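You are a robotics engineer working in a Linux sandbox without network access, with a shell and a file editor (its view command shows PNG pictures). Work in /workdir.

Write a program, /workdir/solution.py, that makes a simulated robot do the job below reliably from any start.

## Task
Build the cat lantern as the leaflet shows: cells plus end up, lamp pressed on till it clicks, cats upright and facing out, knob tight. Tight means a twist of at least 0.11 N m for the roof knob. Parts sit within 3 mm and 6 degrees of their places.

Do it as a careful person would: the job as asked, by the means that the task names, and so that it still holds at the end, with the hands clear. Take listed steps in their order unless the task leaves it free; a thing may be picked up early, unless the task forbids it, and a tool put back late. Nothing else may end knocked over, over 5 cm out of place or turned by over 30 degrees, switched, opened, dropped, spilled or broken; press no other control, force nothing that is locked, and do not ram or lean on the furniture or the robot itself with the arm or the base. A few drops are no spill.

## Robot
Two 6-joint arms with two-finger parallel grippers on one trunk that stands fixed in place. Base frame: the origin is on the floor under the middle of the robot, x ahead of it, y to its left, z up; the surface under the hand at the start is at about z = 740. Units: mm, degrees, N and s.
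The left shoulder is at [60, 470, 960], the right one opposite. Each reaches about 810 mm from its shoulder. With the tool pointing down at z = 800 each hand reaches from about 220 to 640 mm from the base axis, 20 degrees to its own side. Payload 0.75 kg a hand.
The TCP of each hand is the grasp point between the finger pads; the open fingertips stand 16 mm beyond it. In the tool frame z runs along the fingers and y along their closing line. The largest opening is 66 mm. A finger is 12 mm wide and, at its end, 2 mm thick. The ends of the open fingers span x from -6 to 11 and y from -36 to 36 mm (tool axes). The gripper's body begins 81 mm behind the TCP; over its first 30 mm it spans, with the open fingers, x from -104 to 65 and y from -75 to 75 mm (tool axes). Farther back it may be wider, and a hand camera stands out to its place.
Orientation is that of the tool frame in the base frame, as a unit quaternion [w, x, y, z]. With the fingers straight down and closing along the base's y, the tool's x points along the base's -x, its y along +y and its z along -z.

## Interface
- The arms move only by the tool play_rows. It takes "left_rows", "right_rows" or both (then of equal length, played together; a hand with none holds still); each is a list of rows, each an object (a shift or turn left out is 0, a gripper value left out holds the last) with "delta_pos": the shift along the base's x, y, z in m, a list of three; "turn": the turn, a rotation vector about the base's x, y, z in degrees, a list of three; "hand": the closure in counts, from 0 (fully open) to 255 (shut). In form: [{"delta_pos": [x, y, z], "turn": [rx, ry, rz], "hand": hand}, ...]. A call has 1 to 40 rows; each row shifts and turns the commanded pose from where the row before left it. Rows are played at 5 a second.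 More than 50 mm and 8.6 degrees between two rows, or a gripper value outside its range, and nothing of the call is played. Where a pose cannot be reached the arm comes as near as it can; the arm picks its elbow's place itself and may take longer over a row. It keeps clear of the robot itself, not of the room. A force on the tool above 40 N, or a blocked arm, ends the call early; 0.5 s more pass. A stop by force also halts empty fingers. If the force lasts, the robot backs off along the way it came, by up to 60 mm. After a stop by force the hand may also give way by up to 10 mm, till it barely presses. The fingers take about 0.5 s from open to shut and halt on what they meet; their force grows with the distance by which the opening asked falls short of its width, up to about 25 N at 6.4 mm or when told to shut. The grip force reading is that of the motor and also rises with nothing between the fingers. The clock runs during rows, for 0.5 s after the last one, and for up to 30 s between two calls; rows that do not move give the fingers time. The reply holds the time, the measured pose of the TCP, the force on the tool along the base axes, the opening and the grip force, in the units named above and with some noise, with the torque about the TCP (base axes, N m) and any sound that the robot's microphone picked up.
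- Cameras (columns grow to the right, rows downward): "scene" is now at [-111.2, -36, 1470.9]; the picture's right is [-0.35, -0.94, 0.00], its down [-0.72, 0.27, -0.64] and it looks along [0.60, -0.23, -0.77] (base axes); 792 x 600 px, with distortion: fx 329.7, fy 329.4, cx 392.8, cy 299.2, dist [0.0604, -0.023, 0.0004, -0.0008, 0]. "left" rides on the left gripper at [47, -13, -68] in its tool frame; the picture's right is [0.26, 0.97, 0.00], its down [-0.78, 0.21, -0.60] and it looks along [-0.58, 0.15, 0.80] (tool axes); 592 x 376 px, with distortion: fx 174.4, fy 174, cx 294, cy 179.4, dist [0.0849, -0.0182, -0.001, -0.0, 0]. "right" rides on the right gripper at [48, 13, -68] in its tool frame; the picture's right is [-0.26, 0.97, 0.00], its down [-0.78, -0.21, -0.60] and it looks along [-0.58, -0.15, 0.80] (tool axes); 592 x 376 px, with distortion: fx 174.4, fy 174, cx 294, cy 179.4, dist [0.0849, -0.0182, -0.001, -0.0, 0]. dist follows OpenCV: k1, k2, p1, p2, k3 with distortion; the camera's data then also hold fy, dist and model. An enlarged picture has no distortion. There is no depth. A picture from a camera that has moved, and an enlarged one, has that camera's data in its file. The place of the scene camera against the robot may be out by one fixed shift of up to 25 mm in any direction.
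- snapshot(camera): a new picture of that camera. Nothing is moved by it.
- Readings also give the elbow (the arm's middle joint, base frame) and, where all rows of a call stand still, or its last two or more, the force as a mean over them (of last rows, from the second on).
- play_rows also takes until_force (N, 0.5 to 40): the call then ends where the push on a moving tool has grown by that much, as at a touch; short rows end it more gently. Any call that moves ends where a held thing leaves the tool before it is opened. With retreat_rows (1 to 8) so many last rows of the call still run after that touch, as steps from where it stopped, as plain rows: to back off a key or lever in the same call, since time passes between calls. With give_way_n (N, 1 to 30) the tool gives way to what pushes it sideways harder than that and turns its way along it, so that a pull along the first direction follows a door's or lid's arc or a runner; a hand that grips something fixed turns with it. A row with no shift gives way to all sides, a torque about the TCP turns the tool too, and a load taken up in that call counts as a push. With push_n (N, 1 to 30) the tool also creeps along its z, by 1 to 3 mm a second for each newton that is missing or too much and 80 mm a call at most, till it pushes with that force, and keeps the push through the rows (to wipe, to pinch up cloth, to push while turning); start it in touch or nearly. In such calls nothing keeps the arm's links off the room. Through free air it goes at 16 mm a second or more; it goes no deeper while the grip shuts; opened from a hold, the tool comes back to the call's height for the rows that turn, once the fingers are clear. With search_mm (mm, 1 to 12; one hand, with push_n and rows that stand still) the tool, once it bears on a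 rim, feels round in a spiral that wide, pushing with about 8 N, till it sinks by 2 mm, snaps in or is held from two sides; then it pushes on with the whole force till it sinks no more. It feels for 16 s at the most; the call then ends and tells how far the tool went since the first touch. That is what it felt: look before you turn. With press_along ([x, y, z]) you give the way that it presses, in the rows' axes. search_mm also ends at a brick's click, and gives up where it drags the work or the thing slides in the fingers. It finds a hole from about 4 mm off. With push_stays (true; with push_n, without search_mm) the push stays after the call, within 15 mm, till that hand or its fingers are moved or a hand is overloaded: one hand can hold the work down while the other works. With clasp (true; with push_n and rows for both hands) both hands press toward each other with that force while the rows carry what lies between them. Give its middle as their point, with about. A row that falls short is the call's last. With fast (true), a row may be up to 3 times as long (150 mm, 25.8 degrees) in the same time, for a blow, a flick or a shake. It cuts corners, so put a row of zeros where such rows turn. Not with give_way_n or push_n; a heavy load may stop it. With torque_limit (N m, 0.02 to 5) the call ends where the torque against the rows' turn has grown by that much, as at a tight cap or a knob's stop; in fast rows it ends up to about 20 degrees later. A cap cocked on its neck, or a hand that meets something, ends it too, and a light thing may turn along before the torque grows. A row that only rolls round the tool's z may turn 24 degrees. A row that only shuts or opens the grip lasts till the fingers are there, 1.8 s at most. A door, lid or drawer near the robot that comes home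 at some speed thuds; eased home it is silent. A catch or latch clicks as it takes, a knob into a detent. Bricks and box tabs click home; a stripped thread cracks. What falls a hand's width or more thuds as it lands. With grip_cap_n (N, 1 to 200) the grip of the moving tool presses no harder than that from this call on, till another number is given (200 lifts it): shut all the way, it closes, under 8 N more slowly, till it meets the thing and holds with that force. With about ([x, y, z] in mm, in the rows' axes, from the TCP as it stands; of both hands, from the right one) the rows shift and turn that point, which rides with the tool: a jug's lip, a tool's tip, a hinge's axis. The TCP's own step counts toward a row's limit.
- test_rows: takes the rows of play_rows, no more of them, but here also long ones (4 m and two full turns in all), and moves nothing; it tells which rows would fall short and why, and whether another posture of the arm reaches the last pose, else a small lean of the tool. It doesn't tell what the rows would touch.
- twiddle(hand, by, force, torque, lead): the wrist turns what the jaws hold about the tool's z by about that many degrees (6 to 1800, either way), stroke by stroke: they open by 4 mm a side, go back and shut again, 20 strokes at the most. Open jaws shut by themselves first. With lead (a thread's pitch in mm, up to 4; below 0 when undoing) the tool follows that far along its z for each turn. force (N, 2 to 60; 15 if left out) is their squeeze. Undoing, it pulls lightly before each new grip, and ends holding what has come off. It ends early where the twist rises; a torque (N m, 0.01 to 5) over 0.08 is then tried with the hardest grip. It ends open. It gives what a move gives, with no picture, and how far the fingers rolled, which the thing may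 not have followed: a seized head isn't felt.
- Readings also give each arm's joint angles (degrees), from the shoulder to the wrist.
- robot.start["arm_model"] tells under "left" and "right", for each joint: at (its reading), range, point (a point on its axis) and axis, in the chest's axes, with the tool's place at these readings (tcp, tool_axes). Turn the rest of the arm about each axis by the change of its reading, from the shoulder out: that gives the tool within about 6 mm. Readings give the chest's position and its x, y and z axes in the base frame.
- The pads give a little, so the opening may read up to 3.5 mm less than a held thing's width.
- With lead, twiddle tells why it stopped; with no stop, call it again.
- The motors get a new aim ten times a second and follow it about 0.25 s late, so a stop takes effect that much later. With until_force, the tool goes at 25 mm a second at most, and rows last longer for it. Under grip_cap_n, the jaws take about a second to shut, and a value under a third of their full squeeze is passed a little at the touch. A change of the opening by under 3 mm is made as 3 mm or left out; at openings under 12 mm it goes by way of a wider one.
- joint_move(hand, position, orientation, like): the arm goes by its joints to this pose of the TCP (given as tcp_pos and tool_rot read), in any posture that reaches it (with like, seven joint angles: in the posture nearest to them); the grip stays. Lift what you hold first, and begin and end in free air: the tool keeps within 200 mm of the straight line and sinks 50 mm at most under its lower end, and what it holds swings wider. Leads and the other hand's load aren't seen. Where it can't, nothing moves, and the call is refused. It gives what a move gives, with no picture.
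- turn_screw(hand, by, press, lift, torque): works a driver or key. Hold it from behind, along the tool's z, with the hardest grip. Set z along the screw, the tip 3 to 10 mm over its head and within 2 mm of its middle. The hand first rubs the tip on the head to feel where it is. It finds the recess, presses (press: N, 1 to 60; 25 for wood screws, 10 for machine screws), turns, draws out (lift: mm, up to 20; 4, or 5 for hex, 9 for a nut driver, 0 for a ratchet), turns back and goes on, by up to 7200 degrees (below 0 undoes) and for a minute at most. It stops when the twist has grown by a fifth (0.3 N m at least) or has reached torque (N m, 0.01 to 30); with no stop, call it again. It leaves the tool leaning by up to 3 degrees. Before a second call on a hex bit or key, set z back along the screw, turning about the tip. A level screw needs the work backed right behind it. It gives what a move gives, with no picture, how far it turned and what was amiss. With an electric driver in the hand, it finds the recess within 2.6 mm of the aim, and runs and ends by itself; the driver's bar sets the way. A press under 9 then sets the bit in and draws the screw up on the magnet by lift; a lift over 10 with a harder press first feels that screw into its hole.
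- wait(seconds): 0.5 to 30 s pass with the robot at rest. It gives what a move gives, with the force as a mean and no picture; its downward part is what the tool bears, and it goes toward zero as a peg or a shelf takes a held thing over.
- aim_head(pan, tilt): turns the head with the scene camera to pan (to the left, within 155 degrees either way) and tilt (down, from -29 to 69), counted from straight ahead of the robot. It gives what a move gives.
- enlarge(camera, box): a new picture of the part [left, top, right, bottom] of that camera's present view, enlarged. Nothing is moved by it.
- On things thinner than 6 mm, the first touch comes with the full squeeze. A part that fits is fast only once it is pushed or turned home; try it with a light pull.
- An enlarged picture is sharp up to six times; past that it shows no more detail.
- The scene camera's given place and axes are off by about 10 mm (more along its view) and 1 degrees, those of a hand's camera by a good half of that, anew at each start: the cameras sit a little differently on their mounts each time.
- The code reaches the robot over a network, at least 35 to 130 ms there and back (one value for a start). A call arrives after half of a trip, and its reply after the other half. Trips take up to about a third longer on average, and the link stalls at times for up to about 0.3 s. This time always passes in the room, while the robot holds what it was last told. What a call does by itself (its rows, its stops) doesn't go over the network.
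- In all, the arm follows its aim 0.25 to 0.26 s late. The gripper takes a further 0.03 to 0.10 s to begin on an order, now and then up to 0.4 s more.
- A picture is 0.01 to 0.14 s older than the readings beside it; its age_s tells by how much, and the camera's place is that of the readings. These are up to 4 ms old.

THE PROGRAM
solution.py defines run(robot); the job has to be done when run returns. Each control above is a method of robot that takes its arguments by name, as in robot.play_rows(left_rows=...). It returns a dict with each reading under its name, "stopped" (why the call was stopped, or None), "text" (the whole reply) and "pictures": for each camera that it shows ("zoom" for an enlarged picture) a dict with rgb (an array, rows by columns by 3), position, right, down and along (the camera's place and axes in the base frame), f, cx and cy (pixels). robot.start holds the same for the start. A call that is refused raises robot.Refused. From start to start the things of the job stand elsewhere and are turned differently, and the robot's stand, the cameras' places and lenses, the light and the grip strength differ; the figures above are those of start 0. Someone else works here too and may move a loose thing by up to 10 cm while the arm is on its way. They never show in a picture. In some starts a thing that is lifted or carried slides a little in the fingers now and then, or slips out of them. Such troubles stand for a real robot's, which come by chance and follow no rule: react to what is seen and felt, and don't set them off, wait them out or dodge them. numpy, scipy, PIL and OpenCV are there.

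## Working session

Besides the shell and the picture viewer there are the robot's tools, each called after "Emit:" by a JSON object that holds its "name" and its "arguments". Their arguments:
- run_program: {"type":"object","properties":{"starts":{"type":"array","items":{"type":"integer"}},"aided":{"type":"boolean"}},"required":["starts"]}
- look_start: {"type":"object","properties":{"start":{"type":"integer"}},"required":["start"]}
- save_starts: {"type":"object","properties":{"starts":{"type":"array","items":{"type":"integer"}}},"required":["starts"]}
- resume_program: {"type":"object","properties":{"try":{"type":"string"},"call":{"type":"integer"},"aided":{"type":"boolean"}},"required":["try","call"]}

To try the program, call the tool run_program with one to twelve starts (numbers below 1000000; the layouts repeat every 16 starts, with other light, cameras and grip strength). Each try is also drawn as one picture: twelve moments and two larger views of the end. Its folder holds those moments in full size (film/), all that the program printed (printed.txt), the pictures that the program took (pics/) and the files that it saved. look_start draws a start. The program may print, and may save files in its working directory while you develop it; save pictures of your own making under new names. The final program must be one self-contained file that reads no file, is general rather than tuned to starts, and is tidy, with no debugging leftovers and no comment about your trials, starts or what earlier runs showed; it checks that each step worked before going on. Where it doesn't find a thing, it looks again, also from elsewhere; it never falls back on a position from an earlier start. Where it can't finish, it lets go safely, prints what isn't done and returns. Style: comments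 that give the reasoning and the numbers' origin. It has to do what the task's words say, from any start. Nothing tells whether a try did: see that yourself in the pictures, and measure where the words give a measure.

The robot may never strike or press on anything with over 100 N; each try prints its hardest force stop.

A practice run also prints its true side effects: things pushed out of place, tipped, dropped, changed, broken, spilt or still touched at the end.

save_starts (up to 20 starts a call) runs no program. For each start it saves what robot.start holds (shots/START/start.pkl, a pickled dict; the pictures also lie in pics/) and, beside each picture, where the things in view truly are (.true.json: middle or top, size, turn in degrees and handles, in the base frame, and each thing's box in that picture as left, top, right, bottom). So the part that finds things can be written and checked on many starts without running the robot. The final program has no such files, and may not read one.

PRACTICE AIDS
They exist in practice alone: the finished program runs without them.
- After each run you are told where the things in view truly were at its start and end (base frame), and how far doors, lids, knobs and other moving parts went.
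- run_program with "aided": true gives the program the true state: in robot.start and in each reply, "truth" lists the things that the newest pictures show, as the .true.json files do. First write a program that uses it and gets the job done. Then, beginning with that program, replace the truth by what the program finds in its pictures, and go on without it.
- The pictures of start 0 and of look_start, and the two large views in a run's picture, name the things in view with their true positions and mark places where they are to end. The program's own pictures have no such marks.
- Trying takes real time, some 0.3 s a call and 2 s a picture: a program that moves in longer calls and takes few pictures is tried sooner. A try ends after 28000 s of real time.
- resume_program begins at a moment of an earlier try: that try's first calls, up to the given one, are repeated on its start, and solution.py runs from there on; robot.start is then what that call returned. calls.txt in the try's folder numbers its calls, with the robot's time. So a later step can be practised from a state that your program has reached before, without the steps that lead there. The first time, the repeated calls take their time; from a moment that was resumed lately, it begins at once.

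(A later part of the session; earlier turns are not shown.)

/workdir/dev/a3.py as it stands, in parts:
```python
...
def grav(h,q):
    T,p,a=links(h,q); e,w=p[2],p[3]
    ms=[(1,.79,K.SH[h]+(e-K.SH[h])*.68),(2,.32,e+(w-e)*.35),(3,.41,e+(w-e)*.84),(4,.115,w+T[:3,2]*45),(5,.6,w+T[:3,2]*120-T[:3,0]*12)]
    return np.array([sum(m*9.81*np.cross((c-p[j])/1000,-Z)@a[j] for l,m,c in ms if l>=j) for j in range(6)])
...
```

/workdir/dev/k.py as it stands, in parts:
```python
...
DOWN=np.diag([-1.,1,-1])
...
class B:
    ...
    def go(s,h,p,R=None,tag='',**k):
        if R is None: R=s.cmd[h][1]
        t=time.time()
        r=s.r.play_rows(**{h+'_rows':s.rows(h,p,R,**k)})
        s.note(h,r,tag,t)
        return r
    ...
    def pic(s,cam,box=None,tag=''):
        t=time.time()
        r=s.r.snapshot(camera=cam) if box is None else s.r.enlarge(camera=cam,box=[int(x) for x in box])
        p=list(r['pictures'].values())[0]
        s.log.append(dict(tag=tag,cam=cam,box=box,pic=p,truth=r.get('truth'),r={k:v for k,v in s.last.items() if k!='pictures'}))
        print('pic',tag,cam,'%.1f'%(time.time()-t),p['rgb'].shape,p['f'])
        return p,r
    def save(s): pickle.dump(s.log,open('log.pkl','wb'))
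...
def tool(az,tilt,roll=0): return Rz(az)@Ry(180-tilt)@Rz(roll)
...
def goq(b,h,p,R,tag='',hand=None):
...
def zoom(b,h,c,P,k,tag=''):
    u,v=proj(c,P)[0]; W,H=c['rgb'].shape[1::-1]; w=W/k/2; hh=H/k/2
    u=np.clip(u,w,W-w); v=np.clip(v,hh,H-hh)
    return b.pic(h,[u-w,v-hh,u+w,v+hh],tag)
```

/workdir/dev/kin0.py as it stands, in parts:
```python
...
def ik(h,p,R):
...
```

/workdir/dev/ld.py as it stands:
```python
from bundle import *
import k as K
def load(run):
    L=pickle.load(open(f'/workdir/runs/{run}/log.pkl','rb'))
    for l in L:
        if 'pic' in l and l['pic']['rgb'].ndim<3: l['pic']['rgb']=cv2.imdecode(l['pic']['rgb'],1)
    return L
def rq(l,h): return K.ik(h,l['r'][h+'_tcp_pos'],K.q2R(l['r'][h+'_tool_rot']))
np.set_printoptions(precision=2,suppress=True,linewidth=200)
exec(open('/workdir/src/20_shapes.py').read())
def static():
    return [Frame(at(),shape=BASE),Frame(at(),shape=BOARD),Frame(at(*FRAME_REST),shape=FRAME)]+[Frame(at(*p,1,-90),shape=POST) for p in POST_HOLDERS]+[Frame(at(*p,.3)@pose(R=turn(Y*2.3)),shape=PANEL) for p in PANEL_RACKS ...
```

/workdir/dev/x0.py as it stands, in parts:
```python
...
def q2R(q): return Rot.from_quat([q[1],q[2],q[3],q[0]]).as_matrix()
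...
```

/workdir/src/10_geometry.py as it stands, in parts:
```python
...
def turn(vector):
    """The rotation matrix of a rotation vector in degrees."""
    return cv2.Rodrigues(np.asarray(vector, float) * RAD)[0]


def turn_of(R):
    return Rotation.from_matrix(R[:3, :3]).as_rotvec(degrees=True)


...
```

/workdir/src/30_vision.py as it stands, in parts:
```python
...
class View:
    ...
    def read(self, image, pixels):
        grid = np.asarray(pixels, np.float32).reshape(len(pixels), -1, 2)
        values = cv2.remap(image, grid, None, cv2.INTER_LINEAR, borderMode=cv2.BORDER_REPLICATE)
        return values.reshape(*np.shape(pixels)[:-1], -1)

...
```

```bash
cd /workdir/dev
cat > a4.py <<'E'
from ld import *
exec(open('a3.py').read().split('from scipy.optimize')[0].split("out=pickle")[1].split('\n',1)[1])
from scipy.optimize import least_squares
for run in ('005_start10','005_start7'):
  L=load(run)
  for h in('right','left'):
    R=[l for l in L if 'cmd' in l and l['h']==h and l['tag']!='wait' and l['tag']!='grip']
    Q=np.array([rq(l,h) for l in R]); G=np.array([grav(h,q) for q in Q])
    dq=np.diff(Q,axis=0,prepend=Q[:1]); ok=(np.abs(dq)>1.5)&np.array([l['tag']!='step' for l in R])[:,None]
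    def res(x,raw=False):
        Qc=np.array([K.ik(h,l['cmd'][0]+x[:3],l['cmd'][1]@turn(x[3:6])) for l in R])
        e=Q-Qc-x[6:12]*G+x[12:18]*np.sign(dq)-x[18:24]
        return e if raw else np.r_[e[ok]/.2,x/np.r_[[5]*3,[2]*3,[2]*6,[2]*6,[.01]*6]]
    s=least_squares(res,np.zeros(24),loss='soft_l1'); x=s.x; e=res(x,True)
    print(run,h,'d',x[:6],'sag',x[6:12],'play',x[12:18],'rms',np.array([e[ok[:,j],j].std() for j in range(6)]))
    if run=='005_start10' and h=='right':
        for i in range(1,22): print(dq[i].round(0),(e[i]-x[12:18]*np.sign(dq[i])).round(2),G[i].round(1))
import pickle
for s in (10,7):
    st=pickle.load(open(f'../shots/{s}/start.pkl','rb'))
    for h in('right','left'): print(st[h+'_tcp_pos'],turn_of(K.q2R(st[h+'_tool_rot']).T@K.DOWN))
E
python3 a4.py
```

```text
005_start10 right d [ 0.11 -0.1   9.65 -1.06 -0.74 -0.02] sag [0.   0.16 0.11 0.77 0.65 2.17] play [0.06 0.83 0.35 0.2  0.16 0.21] rms [0.12 0.23 0.31 0.21 0.21 0.22]
[ 53.  45. -11.  49. -35.  21.] [-0.01 -0.85  0.39 -0.27  0.3  -0.17] [ 0.   6.8  3.2 -0.4 -0.1  0. ]
[ 19.   4.  -7.  -4. -29. -17.] [ 0.19 -0.75  0.01 -0.43  0.34  1.05] [ 0.   7.5  3.6 -0.2  0.3  0. ]
[ -2. -16.  20. -31.  10. -42.] [ 0.14  0.97 -0.63  0.31 -0.    0.17] [ 0.   5.8  3.3 -0.1  0.3 -0. ]
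[  8.   8. -19. -18.  23.  16.] [ 0.02 -0.48  0.05  0.13  0.02 -0.26] [ 0.   6.6  3.4  0.   0.1 -0. ]
[ 13.  -8.  18. -28. -14. -12.] [-0.09  0.76 -0.51  0.15  0.4   0.16] [ 0.   5.7  3.2  0.2  0.1 -0. ]
[-10.   4.  -8.  17.   1. -25.] [ 0.18 -0.69  0.28 -0.3   0.02  0.38] [ 0.   6.2  3.3  0.1  0.2 -0. ]
[-13.   2.  -4.  31.   4.  -3.] [ 0.08 -0.82  0.36 -0.32 -0.07  0.02] [ 0.   6.4  3.4 -0.2  0.2 -0. ]
[ -5.   1.  -1.   2.   5. -11.] [-0.19 -0.78  0.39  0.1   0.01  0.16] [ 0.   6.4  3.3 -0.3  0.1 -0. ]
[  5.   4.  -7. -20.  -1. -32.] [-0.12 -0.51  0.04  0.19  0.24  0.22] [ 0.   6.8  3.4 -0.1  0.1 -0. ]
[ 15.  20. -29. -14.  -3.  -3.] [-0.03 -1.    0.73  0.3   0.02  0.03] [ 0.   8.6  3.7  0.1  0.3 -0. ]
[-8. -4. -2. 20. 15. 32.] [ 0.14  0.95 -0.07 -0.17  0.04  0.09] [ 0.   8.3  3.6 -0.1  0.2 -0. ]
[  2.   9. -18.   6.   8.  22.] [ 0.01 -0.98  0.54 -0.19 -0.34 -0.32] [ 0.   8.9  3.7 -0.2  0.2 -0. ]
[-1.  1.  3. -0. -0. 11.] [ 0.12 -1.08 -0.28 -0.04  0.27 -0.05] [ 0.   8.9  3.6 -0.2  0.2  0. ]
[  1.   7. -13.  -6.  12.  -1.] [-0.25 -0.94  0.36  0.31 -0.29  0.28] [ 0.   9.1  3.5 -0.1  0.1  0. ]
[ 10. -45.  77. -19. -49.  85.] [-0.22  0.34  0.2   0.28 -0.11 -0.25] [0.  5.8 3.4 0.1 0.3 0. ]
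[-21.   2.  -3.   5.  10.   8.] [-0.11 -0.58  0.66 -0.04 -0.52 -0.28] [0.  5.8 3.3 0.1 0.2 0. ]
[12.  1. -3. 21. -2. -5.] [-0.11 -1.31  1.06 -0.33 -0.   -0.03] [ 0.   6.   3.4 -0.1  0.3  0. ]
[  9.  16. -27. -18.  23.  13.] [-0.04 -1.25  1.08  0.34 -0.48 -0.34] [0.  7.4 3.5 0.1 0.1 0. ]
[ -6.   9. -12.   4.   4.  -1.] [-0.19 -1.08  0.62  0.12 -0.19 -0.01] [0.  8.1 3.5 0.1 0.1 0. ]
[-0. -0.  0.  6. -1. 22.] [ 0.17  0.93 -0.45 -0.06  0.33 -0.3 ] [0.  8.  3.5 0.  0.1 0. ]
[  2.  -2.   3. -13.  -5.  22.] [-0.08  0.94 -0.55  0.21  0.39 -0.43] [0.  7.9 3.5 0.2 0.1 0. ]
005_start10 left d [ 0.11 -0.06  4.31  0.35 -0.95  0.04] sag [-0.    0.12  0.13  0.79  1.06 -0.15] play [0.08 0.72 0.5  0.12 0.19 0.15] rms [0.13 0.19 0.21 0.16 0.17 0.26]
005_start7 right d [ 2.71  1.41  6.06 -0.66 -0.79  0.14] sag [-0.    0.09  0.25  1.    0.25  0.19] play [0.12 0.65 0.4  0.18 0.25 0.15] rms [0.15 0.18 0.21 0.22 0.21 0.27]
005_start7 left d [ 1.8  -1.61  8.37  1.08 -0.6  -0.02] sag [-0.    0.12  0.21  0.42 -0.24 -0.91] play [-0.02  0.82  0.41  0.18  0.2   0.17] rms [0.11 0.2  0.37 0.18 0.3  0.19]
[345.1, -69.9, 1025.6] [-0.8  -0.46  0.34]
[387.5, 333.0, 1065.0] [ 0.34 -0.8  -0.11]
[360.1, -210.9, 1013.0] [-0.46 -0.57  0.11]
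[341.4, 86.3, 965.6] [ 0.8  -0.34 -0.34]
```

```bash
cd /workdir/dev
cd ..; cat dev/k.py > solution.py; cat >> solution.py <<'E'
import cv2, io, contextlib
def run(robot):
    buf=io.StringIO()
    with contextlib.redirect_stdout(buf): b=work(robot)
    open('out.txt','w').write(buf.getvalue())
    for l in b.log:
        if 'pic' in l: l['pic']=dict(l['pic'],rgb=cv2.imencode('.jpg',l['pic']['rgb'],[cv2.IMWRITE_JPEG_QUALITY,97,cv2.IMWRITE_JPEG_SAMPLING_FACTOR,cv2.IMWRITE_JPEG_SAMPLING_FACTOR_444])[1]); l['truth']=None
    b.save()
    print(buf.getvalue()[-2600:])
def work(robot):
    b=B(robot)
    for h in b.cmd: b.cmd[h]=(b.cmd[h][0]+[0,0,8],DOWN)
    home={'left':([300,560,1080],tool(20,0)),'right':([300,-560,1080],tool(-20,0))}
    for h in home: goq(b,h,*home[h])
    robot.aim_head(pan=-3,tilt=50)
    c,_=b.pic('scene',None,'sc')
    zoom(b,'scene',c,[400,-30,780],2,'board'); zoom(b,'scene',c,[400,-30,780],1,'board')
    # right hand horizontal, pointing +y, rolled to show several sides
    P=np.array([330,-30,1050.])
    for roll in (0,45,90,135,175):
        goq(b,'right',P,tool(90,85,roll-90),'side'); zoom(b,'scene',c,P+[0,-90,0],2.5,'side%d'%roll)
        if roll in(0,90): zoom(b,'scene',c,P+[0,-20,0],6,'tip%d'%roll)
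        if roll==0: b.go('right',P,hand=210,n=3); zoom(b,'scene',c,P+[0,-20,0],6,'tip%d'%roll)
    goq(b,'right',P,tool(90,85,0),'side')
    # face to face
    for y in (80,30,0,-10):
        r=goq(b,'left',[330,y+10,1050],tool(-90,85,90),'face',hand=150); print([x for x in r['text'].split('\n') if ':' not in x[:22]])
    zoom(b,'scene',c,P,3,'face')
    b.pic('left',[0,0,592,376],'facel')
    goq(b,'left',[330,120,1050],tool(-90,85,90),'face')
    goq(b,'right',P+[0,0,-30],tool(90,45,0),'v',hand=230)
    for y in (80,30,10,0):
        r=goq(b,'left',[330,y,1020],tool(-90,45,0),'vee',hand=230); print([x for x in r['text'].split('\n') if ':' not in x[:22]])
    zoom(b,'scene',c,P,2,'vee')
    goq(b,'left',[330,120,1020],tool(-90,45,0),'vee',hand=0)
    goq(b,'right',*home['right'])
    goq(b,'left',[330,150,930],tool(-70,0,0),'deck',hand=0); b.pic('left',[0,0,592,376],'deck')
    goq(b,'left',[330,250,1000],tool(-70,0,-60),'deck',hand=0); b.pic('left',[0,0,592,376],'deck')
    return b
E
sed -i 's/^        print(.pic.,tag.*//' solution.py
```

```text
(no output)
```

Emit:
{"name": "run_program", "arguments": {"starts": [10]}}

```text
start 10: the program ran to its end; ended at 72 s after 41 calls; force stops 0; side effects: none; picture: runs/006_start10/film.png
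truly, at the start (base frame, mm): alkaline cell middle [349.0, 317.0, 779.0], turned -146.0 degrees; alkaline cell middle [284.0, 209.0, 779.0], turned -177.0 degrees; alkaline cell middle [287.0, 61.0, 779.0], turned 7.0 degrees; lamp diffuser middle [265.0, -49.0, 763.0], turned -47.0 degrees; corner post middle [382.0, 142.0, 801.0], turned -90.0 degrees; corner post middle [382.0, 92.0, 801.0], turned -90.0 degrees; corner post middle [437.0, 142.0, 801.0], turned -90.0 degrees; corner post middle [437.0, 92.0, 801.0], turned -90.0 degrees; corner post middle [492.0, 142.0, 801.0], turned -90.0 degrees; corner post middle [492.0, 92.0, 801.0], turned -90.0 degrees; cat panel middle [383.0, 295.0, 789.0], turned -90.0 degrees; cat panel middle [383.0, 215.0, 789.0], turned -90.0 degrees; cat panel middle [438.0, 295.0, 789.0], turned -90.0 degrees; cat panel middle [438.0, 215.0, 789.0], turned -90.0 degrees; cat panel middle [493.0, 295.0, 789.0], turned -90.0 degrees; cat panel middle [493.0, 215.0, 789.0], turned -90.0 degrees
truly, at the end (base frame, mm): alkaline cell middle [349.0, 317.0, 779.0], turned -146.0 degrees; alkaline cell middle [284.0, 209.0, 779.0], turned -177.0 degrees; alkaline cell middle [287.0, 61.0, 779.0], turned 7.0 degrees; lamp diffuser middle [265.0, -49.0, 763.0], turned -47.0 degrees; corner post middle [382.0, 142.0, 801.0], turned -90.0 degrees; corner post middle [382.0, 92.0, 801.0], turned -90.0 degrees; corner post middle [437.0, 142.0, 801.0], turned -90.0 degrees; corner post middle [437.0, 92.0, 801.0], turned -90.0 degrees; corner post middle [492.0, 142.0, 801.0], turned -90.0 degrees; corner post middle [492.0, 92.0, 801.0], turned -90.0 degrees; cat panel middle [383.0, 295.0, 789.0], turned -90.0 degrees; cat panel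 middle [383.0, 215.0, 789.0], turned -90.0 degrees; cat panel middle [438.0, 295.0, 789.0], turned -90.0 degrees; cat panel middle [438.0, 215.0, 789.0], turned -90.0 degrees; cat panel middle [493.0, 295.0, 789.0], turned -90.0 degrees; cat panel middle [493.0, 215.0, 789.0], turned -90.0 degrees
.6  0.5] F [-0.7, -0.1, 3.1] 
side 30.4 1.6 [ 330.  -30. 1050.] [330.0, -29.7, 1045.2] e [-0.   0.3 -4.8] [-0.2 -0.5  0.1] F [1.3, 0.4, 2.9] 
side 32.6 1.7 [ 330.  -30. 1050.] [330.9, -30.1, 1044.0] e [ 0.9 -0.1 -6. ] [-0.3 -0.  -0.2] F [1.1, 1.0, 0.3] 
side 35.7 2.3 [ 330.  -30. 1050.] [328.6, -30.1, 1041.9] e [-1.4 -0.1 -8.1] [-0.8  0.7  0.4] F [-6.0, -3.5, 0.0] 
face 42.3 5.5 [ 330.   90. 1050.] [330.3, 91.1, 1044.0] e [ 0.3  1.1 -6. ] [ 0.6 -0.3 -0.3] F [2.7, 0.4, 3.9] 
["left joints allow a turn about the tool's z of: [310.0, -30.0]"]
face 43.5 1.3 [ 330.   40. 1050.] [328.3, 43.0, 1038.8] e [ -1.7   3.  -11.2] [ 1.   0.5 -0.3] F [-7.5, 7.8, 1.3] 
["left joints allow a turn about the tool's z of: [310.0, -30.0]"]
face 44.5 0.8 [ 330.   10. 1050.] [327.7, 13.1, 1038.0] e [ -2.3   3.1 -12. ] [ 1.2  0.2 -0.3] F [-7.9, 8.9, 1.3] 
["left joints allow a turn about the tool's z of: [310.0, -30.0]"]
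face 45.5 0.8 [ 330.   -0. 1050.] [328.0, 3.3, 1037.1] e [ -2.    3.3 -12.9] [ 1.2  0.2 -0.3] F [-7.1, 8.8, 0.6] 
["left joints allow a turn about the tool's z of: [310.0, -30.0]"]
face 47.6 1.3 [ 330.  120. 1050.] [330.7, 119.8, 1038.6] e [  0.7  -0.2 -11.4] [ 1.2  0.9 -0. ] F [10.2, -7.0, -3.2] 
v 49.8 2.1 [ 330.  -30. 1020.] [329.2, -32.2, 1003.7] e [ -0.8  -2.2 -16.3] [-1.2  1.5  0.8] F [-0.7, -3.0, -3.7] 
vee 57.6 6.2 [ 330.   80. 1020.] [329.2, 84.1, 1009.6] e [ -0.8   4.1 -10.4] [0.6 1.1 0. ] F [-7.5, 7.6, -2.7] 
["left joints allow a turn about the tool's z of: [100.0, -240.0]"]
vee 58.8 1.3 [ 330.   30. 1020.] [328.2, 34.3, 1007.7] e [ -1.8   4.3 -12.3] [ 0.8  1.  -0.5] F [-7.1, 8.0, -1.8] 
["left joints allow a turn about the tool's z of: [110.0, -240.0]"]
vee 59.8 0.8 [ 330.   10. 1020.] [327.5, 13.4, 1007.2] e [ -2.5   3.4 -12.8] [ 0.8  0.8 -0.2] F [-6.7, 10.3, -1.9] 
["left joints allow a turn about the tool's z of: [110.0, -230.0]"]
vee 60.8 0.8 [ 330.    0. 1020.] [328.1, 3.2, 1007.4] e [ -1.9   3.2 -12.6] [ 0.9  0.9 -0.1] F [-7.8, 9.8, -0.9] 
["left joints allow a turn about the tool's z of: [110.0, -230.0]"]
vee 62.5 1.3 [ 330.  120. 1020.] [330.9, 120.5, 1006.9] e [  0.9   0.5 -13.1] [1.1 1.  0. ] F [9.7, -8.9, -1.6] 
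 66.9 3.5 [ 300. -560. 1080.] [302.8, -558.6, 1076.2] e [ 2.8  1.4 -3.8] [0.7 0.2 0.9] F [8.0, -1.9, 2.9] 
deck 69.1 2.0 [330. 150. 930.] [329.3, 156.6, 921.3] e [-0.7  6.6 -8.7] [ 0.6  0.6 -0. ] F [-6.0, 6.7, -1.7] 
deck 71.7 2.0 [ 330.  250. 1000.] [330.6, 247.8, 989.3] e [  0.6  -2.2 -10.7] [ 0.9  0.6 -0.3] F [9.4, -8.5, -0.2]
```

```bash
cd /workdir; ls; ls src dev runs runs/006_start10 | head -120
```

```text
dev
mont.py
pics
runs
shots
show_truth.py
solution.py
src
start0
dev:
a1.py
a2.py
a3.py
a4.py
bundle.py
cal.pkl
cams.pkl
k.py
kin0.py
ld.py
m1.py
m2.py
m3.py
meas.py
p1.pkl
pm.py
x0.py

runs:
002_start0
003_start11
003_start4
004_start5
005_start10
005_start7
006_start10

runs/006_start10:
calls.txt
film
film.png
log.pkl
out.txt
pics
printed.txt
solution.py

src:
10_geometry.py
20_shapes.py
30_vision.py
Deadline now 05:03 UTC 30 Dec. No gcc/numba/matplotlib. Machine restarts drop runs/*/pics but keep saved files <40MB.
Plan: src/*.py concatenated by build.py into solution.py. World frame = lantern base centre on board top. Model-based edge fitting (meshes), online arm calibration.
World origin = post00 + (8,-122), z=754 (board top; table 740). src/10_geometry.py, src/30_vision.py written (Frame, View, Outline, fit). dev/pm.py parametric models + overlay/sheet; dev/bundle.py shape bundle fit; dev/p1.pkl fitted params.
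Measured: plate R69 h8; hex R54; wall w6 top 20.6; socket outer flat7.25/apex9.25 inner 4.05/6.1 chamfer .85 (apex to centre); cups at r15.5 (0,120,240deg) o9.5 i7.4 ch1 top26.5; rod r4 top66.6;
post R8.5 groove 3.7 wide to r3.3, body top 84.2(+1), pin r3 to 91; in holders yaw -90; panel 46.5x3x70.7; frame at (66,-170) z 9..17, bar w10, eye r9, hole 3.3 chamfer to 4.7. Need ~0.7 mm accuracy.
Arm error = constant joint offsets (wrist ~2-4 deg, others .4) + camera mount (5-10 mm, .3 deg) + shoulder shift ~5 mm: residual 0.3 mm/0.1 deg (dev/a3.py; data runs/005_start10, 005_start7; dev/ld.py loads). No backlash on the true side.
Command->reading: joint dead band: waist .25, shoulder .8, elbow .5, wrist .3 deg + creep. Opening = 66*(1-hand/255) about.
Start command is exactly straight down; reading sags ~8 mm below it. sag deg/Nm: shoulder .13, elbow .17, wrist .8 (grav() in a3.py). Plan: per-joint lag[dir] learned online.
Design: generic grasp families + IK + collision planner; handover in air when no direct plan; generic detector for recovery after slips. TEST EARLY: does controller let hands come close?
```

```bash
cd /workdir; cat src/10_geometry.py src/20_shapes.py
```

```text
import cv2
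import numpy as np
from scipy.spatial.transform import Rotation

# ---------------------------------------------------------------- poses
# A pose is a 4x4 matrix in mm.  A small change of one is a 6-vector in its own
# axes: a shift in mm, then a turn in degrees.

X, Y, Z = np.eye(3)
RAD = np.pi / 180
norm = np.linalg.norm


def unit(v):
    return v / np.maximum(norm(v, axis=-1, keepdims=True), 1e-12)


def turn(vector):
    """The rotation matrix of a rotation vector in degrees."""
    return cv2.Rodrigues(np.asarray(vector, float) * RAD)[0]


def turn_of(R):
    return Rotation.from_matrix(R[:3, :3]).as_rotvec(degrees=True)


def pose(p=(0, 0, 0), R=None):
    T = np.eye(4)
    T[:3, 3] = p
    if R is not None:
        T[:3, :3] = R
    return T


def at(x=0, y=0, z=0, yaw=0):
    return pose((x, y, z), turn(Z * yaw))


def inv(T):
    return pose(-T[:3, :3].T @ T[:3, 3], T[:3, :3].T)


def carry(T, points):
    return np.asarray(points, float) @ T[:3, :3].T + T[:3, 3]


def nudged(T, change):
    return T @ pose(change[:3], turn(change[3:]))


def change_of(A, B):
    """The change that nudges pose A into pose B."""
    D = inv(A) @ B
    return np.r_[D[:3, 3], turn_of(D)]


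def shifted(T, shift):
    return pose(T[:3, 3] + shift, T[:3, :3])


def spread(shift, angle):
    """The covariance of a pose from its standard deviations in mm and degrees."""
    return np.diag(np.r_[np.ones(3) * shift, np.ones(3) * angle] ** 2)


def transfer(T):
    """The matrix that turns a change of a frame into that of a frame fixed to it at T."""
    A = np.zeros((6, 6))
    A[:3, :3] = A[3:, 3:] = T[:3, :3].T
    A[:3, 3:] = T[:3, :3].T @ np.cross(np.eye(3), T[:3, 3]).T * RAD
    return A


def heading(angle):
    return np.array([np.cos(angle * RAD), np.sin(angle * RAD), 0])


def bearing(v):
    return np.arctan2(v[1], v[0]) / RAD


def wrapped(angle, period=360):
    return (angle + period / 2) % period - period / 2


def angle_between(a, b):
    return np.arccos(np.clip(unit(a) @ unit(b), -1, 1)) / RAD


# ---------------------------------------------------------------- shapes

class Shape:
    """A surface: triangles with their colours, and the edges that may show in a picture."""

    def __init__(self, triangles, colours, edges, normals, sharp):
        self.triangles, self.colours = triangles, colours
        self.edges, self.normals, self.sharp = edges, normals, sharp
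        corners = triangles.reshape(-1, 3)
        self.low, self.high = corners.min(0), corners.max(0)
        self.middle = (self.low + self.high) / 2
        self.radius = norm(corners - self.middle, axis=1).max()

    def moved(self, T):
        return Shape(carry(T, self.triangles), self.colours, carry(T, self.edges),
                     self.normals @ T[:3, :3].T, self.sharp)

    def around(self, count, phase=0):
        return joined(*(self.moved(at(yaw=phase + k * 360 / count)) for k in range(count)))


def joined(*shapes):
    return Shape(*(np.concatenate([getattr(s, name) for s in shapes])
                   for name in ('triangles', 'colours', 'edges', 'normals', 'sharp')))


def loft(layers, colour):
    """The closed surface through outlines given as (corners, z).

    Corners run anticlockwise; layers go up the outside and down into any hollow.
    colour is one RGB value, or one for each band from the bottom cap to the top cap.
    """
    rings = [np.c_[outline, np.full(len(outline), z)] for outline, z in layers]
    rings = np.array([rings[0] * 0 + rings[0].mean(0), *rings, rings[-1] * 0 + rings[-1].mean(0)])
    ahead = np.roll(rings, -1, axis=1)
    a, b, c, d = rings[:-1], ahead[:-1], ahead[1:], rings[1:]
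    normal = unit(np.cross(c - a, d - b))
    paint = np.broadcast_to(np.reshape(colour, (-1, 1, 3)), a.shape).astype(float)
    triangles = np.concatenate([np.stack([a, b, c], 2)[1:], np.stack([a, c, d], 2)[:-1]])
    colours = np.concatenate([paint[1:], paint[:-1]])
    edges = np.concatenate([np.stack([a, b], 2)[1:], np.stack([a, d], 2)[1:-1]]).reshape(-1, 2, 3)
    normals = np.concatenate([np.stack([normal[:-1], normal[1:]], 2),
                              np.stack([np.roll(normal, 1, axis=1), normal], 2)[1:-1]]).reshape(-1, 2, 3)
    # Faces that meet at over 35 degrees, or differ in colour, show their edge from any side.
    sharp = (normals[:, 0] * normals[:, 1]).sum(1) < np.cos(35 * RAD)
    sharp[:paint[1:, :, 0].size] |= (paint[1:] != paint[:-1]).any(2).ravel()
    return Shape(triangles.reshape(-1, 3, 3), colours.reshape(-1, 3), edges, normals, sharp)


def polygon(count, radius, phase=0):
    return radius * np.array([heading(phase + k * 360 / count)[:2] for k in range(count)])


def rectangle(x, y):
    return np.array([[x, y], [-x, y], [-x, -y], [x, -y]]) / 2


def lathe(profile, colour, count=24, phase=0):
    return loft([(polygon(count, r, phase), z) for r, z in profile], colour)


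def block(x, y, z0, z1, colour):
    return loft([(rectangle(x, y), z0), (rectangle(x, y), z1)], colour)
# ---------------------------------------------------------------- the kit
# Sizes are measured in enlarged pictures of the parts, to about 0.1 mm.  The board's frame has
# its origin on the board under the middle of the lantern's base, x away from the robot, z up.

BROWN, GREY, BLACK, WOOD = (150, 80, 50), (70, 65, 65), (25, 20, 18), (215, 180, 115)
CREAM, ORANGE, STEEL, WHITE = (215, 200, 175), (245, 150, 40), (170, 160, 150), (240, 235, 230)
BLUE, GOLD, AMBER, YELLOW = (40, 40, 110), (210, 160, 50), (235, 170, 100), (240, 220, 100)

BOARD_X, BOARD_Y, TABLE_Z = 135, 369, -14    # half sizes; the table lies one board's thickness lower
CORNER = 54.0                                # from the lantern's middle to a post
SILL = 20.6                                  # height of the sockets and of the sills between them
CUP = 15.5                                   # from the middle to a cell's cup
POST_HOLDERS = [(-7.8 + 55 * i, 122 + 50 * j) for i in range(3) for j in range(2)]
PANEL_RACKS = [(-7.8 + 55 * i, 245 + 80 * j) for i in range(3) for j in range(2)]
CELL_RINGS = [(-88, 245 + 45 * i) for i in range(3)]
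FRAME_REST = (66, -170, 9)


def triangle(flat, apex):
    """A triangle with cut corners, one of them toward -x, by its sides' distances from the middle."""
    y = (apex - flat / 2) / np.sin(60 * RAD)
    return np.array([turn(Z * 120 * k) @ [flat, side * y, 0] for k in range(3) for side in (-1, 1)])[:, :2]


def rib(bevel):
    """The outline of one of a post's three ribs, which lies toward -x between two grooves."""
    radius, groove = 8.5 - bevel, 1.85 + bevel
    lip = np.arcsin(groove / radius) / RAD
    outer = [radius * heading(a) for a in np.linspace(120 + lip, 240 - lip, 5)]
    return np.array(outer + [turn(Z * 240) @ [3.3, -groove, 0], turn(Z * 120) @ [3.3, groove, 0]])[:, :2]


BASE = joined(
    lathe([(69, 0), (69, 7.1), (68, 8)], BROWN, 6, 30),
    block(6, 42, 8, SILL - 0.1, BROWN).moved(at(CORNER * np.cos(30 * RAD))).around(6),
    loft([(triangle(7.25, 9.25), 8), (triangle(7.25, 9.25), SILL), (triangle(4.95, 6.95), SILL),
          (triangle(4.05, 6.05), SILL - 1.2), (triangle(4.05, 6.05), 8.5)], BROWN).moved(at(CORNER)).around(6, 30),
    lathe([(9.47, 8), (9.47, 26.5), (8.4, 26.5), (7.45, 25.5), (7.45, 8.5)], BROWN).moved(at(CUP)).around(3),
    lathe([(4, 8), (4, 65.5), (3, 66.6)], STEEL, 16))
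BOARD = joined(
    block(2 * BOARD_X, 2 * BOARD_Y, TABLE_Z, 0, WOOD),
    block(8.8, 27.6, 0, 7.6, GREY).moved(at(63.4)).around(3),
    *(lathe([(10.4, 0), (10.4, 12.6), (8.3, 12.6), (8.3, 0.5)], GREY, 16).moved(at(*p)) for p in CELL_RINGS),
    *(lathe([(9.9, 0), (9.9, 12.5), (7.5, 12.5), (7.5, 0.5)], GREY, 16).moved(at(*p)) for p in POST_HOLDERS),
    *(loft([(rectangle(10.6, 54.7), 0), (rectangle(10.6, 54.7), 12), (rectangle(4, 47.7), 12),
            (rectangle(4, 47.7), 0.5)], GREY).moved(at(*p)) for p in PANEL_RACKS))
POST = joined(
    loft([(triangle(2.7, 4.7), 0), (triangle(3.7, 5.7), 1), (triangle(3.7, 5.7), 11.5)], BLACK),
    loft([(rib(0), 11.5), (rib(0), 83.2), (rib(0.9), 84.2)], BLACK).around(3),
    lathe([(3.8, 11.5), (3.8, 84.2)], BLACK, 6, 30),
    lathe([(2.95, 84.2), (2.95, 89.4), (1.35, 91)], BLACK, 12))
PANEL = block(3, 46.5, 0, 70.7, CREAM)
FRAME = joined(
    block(10, 38.5, 0.8, 7.7, ORANGE).moved(at(CORNER * np.cos(30 * RAD))).around(6),
    lathe([(9.05, 0.8), (9.05, 8), (4.7, 8), (3.4, 6.7), (3.4, 1)], ORANGE, 16).moved(at(CORNER)).around(6, 30))
```

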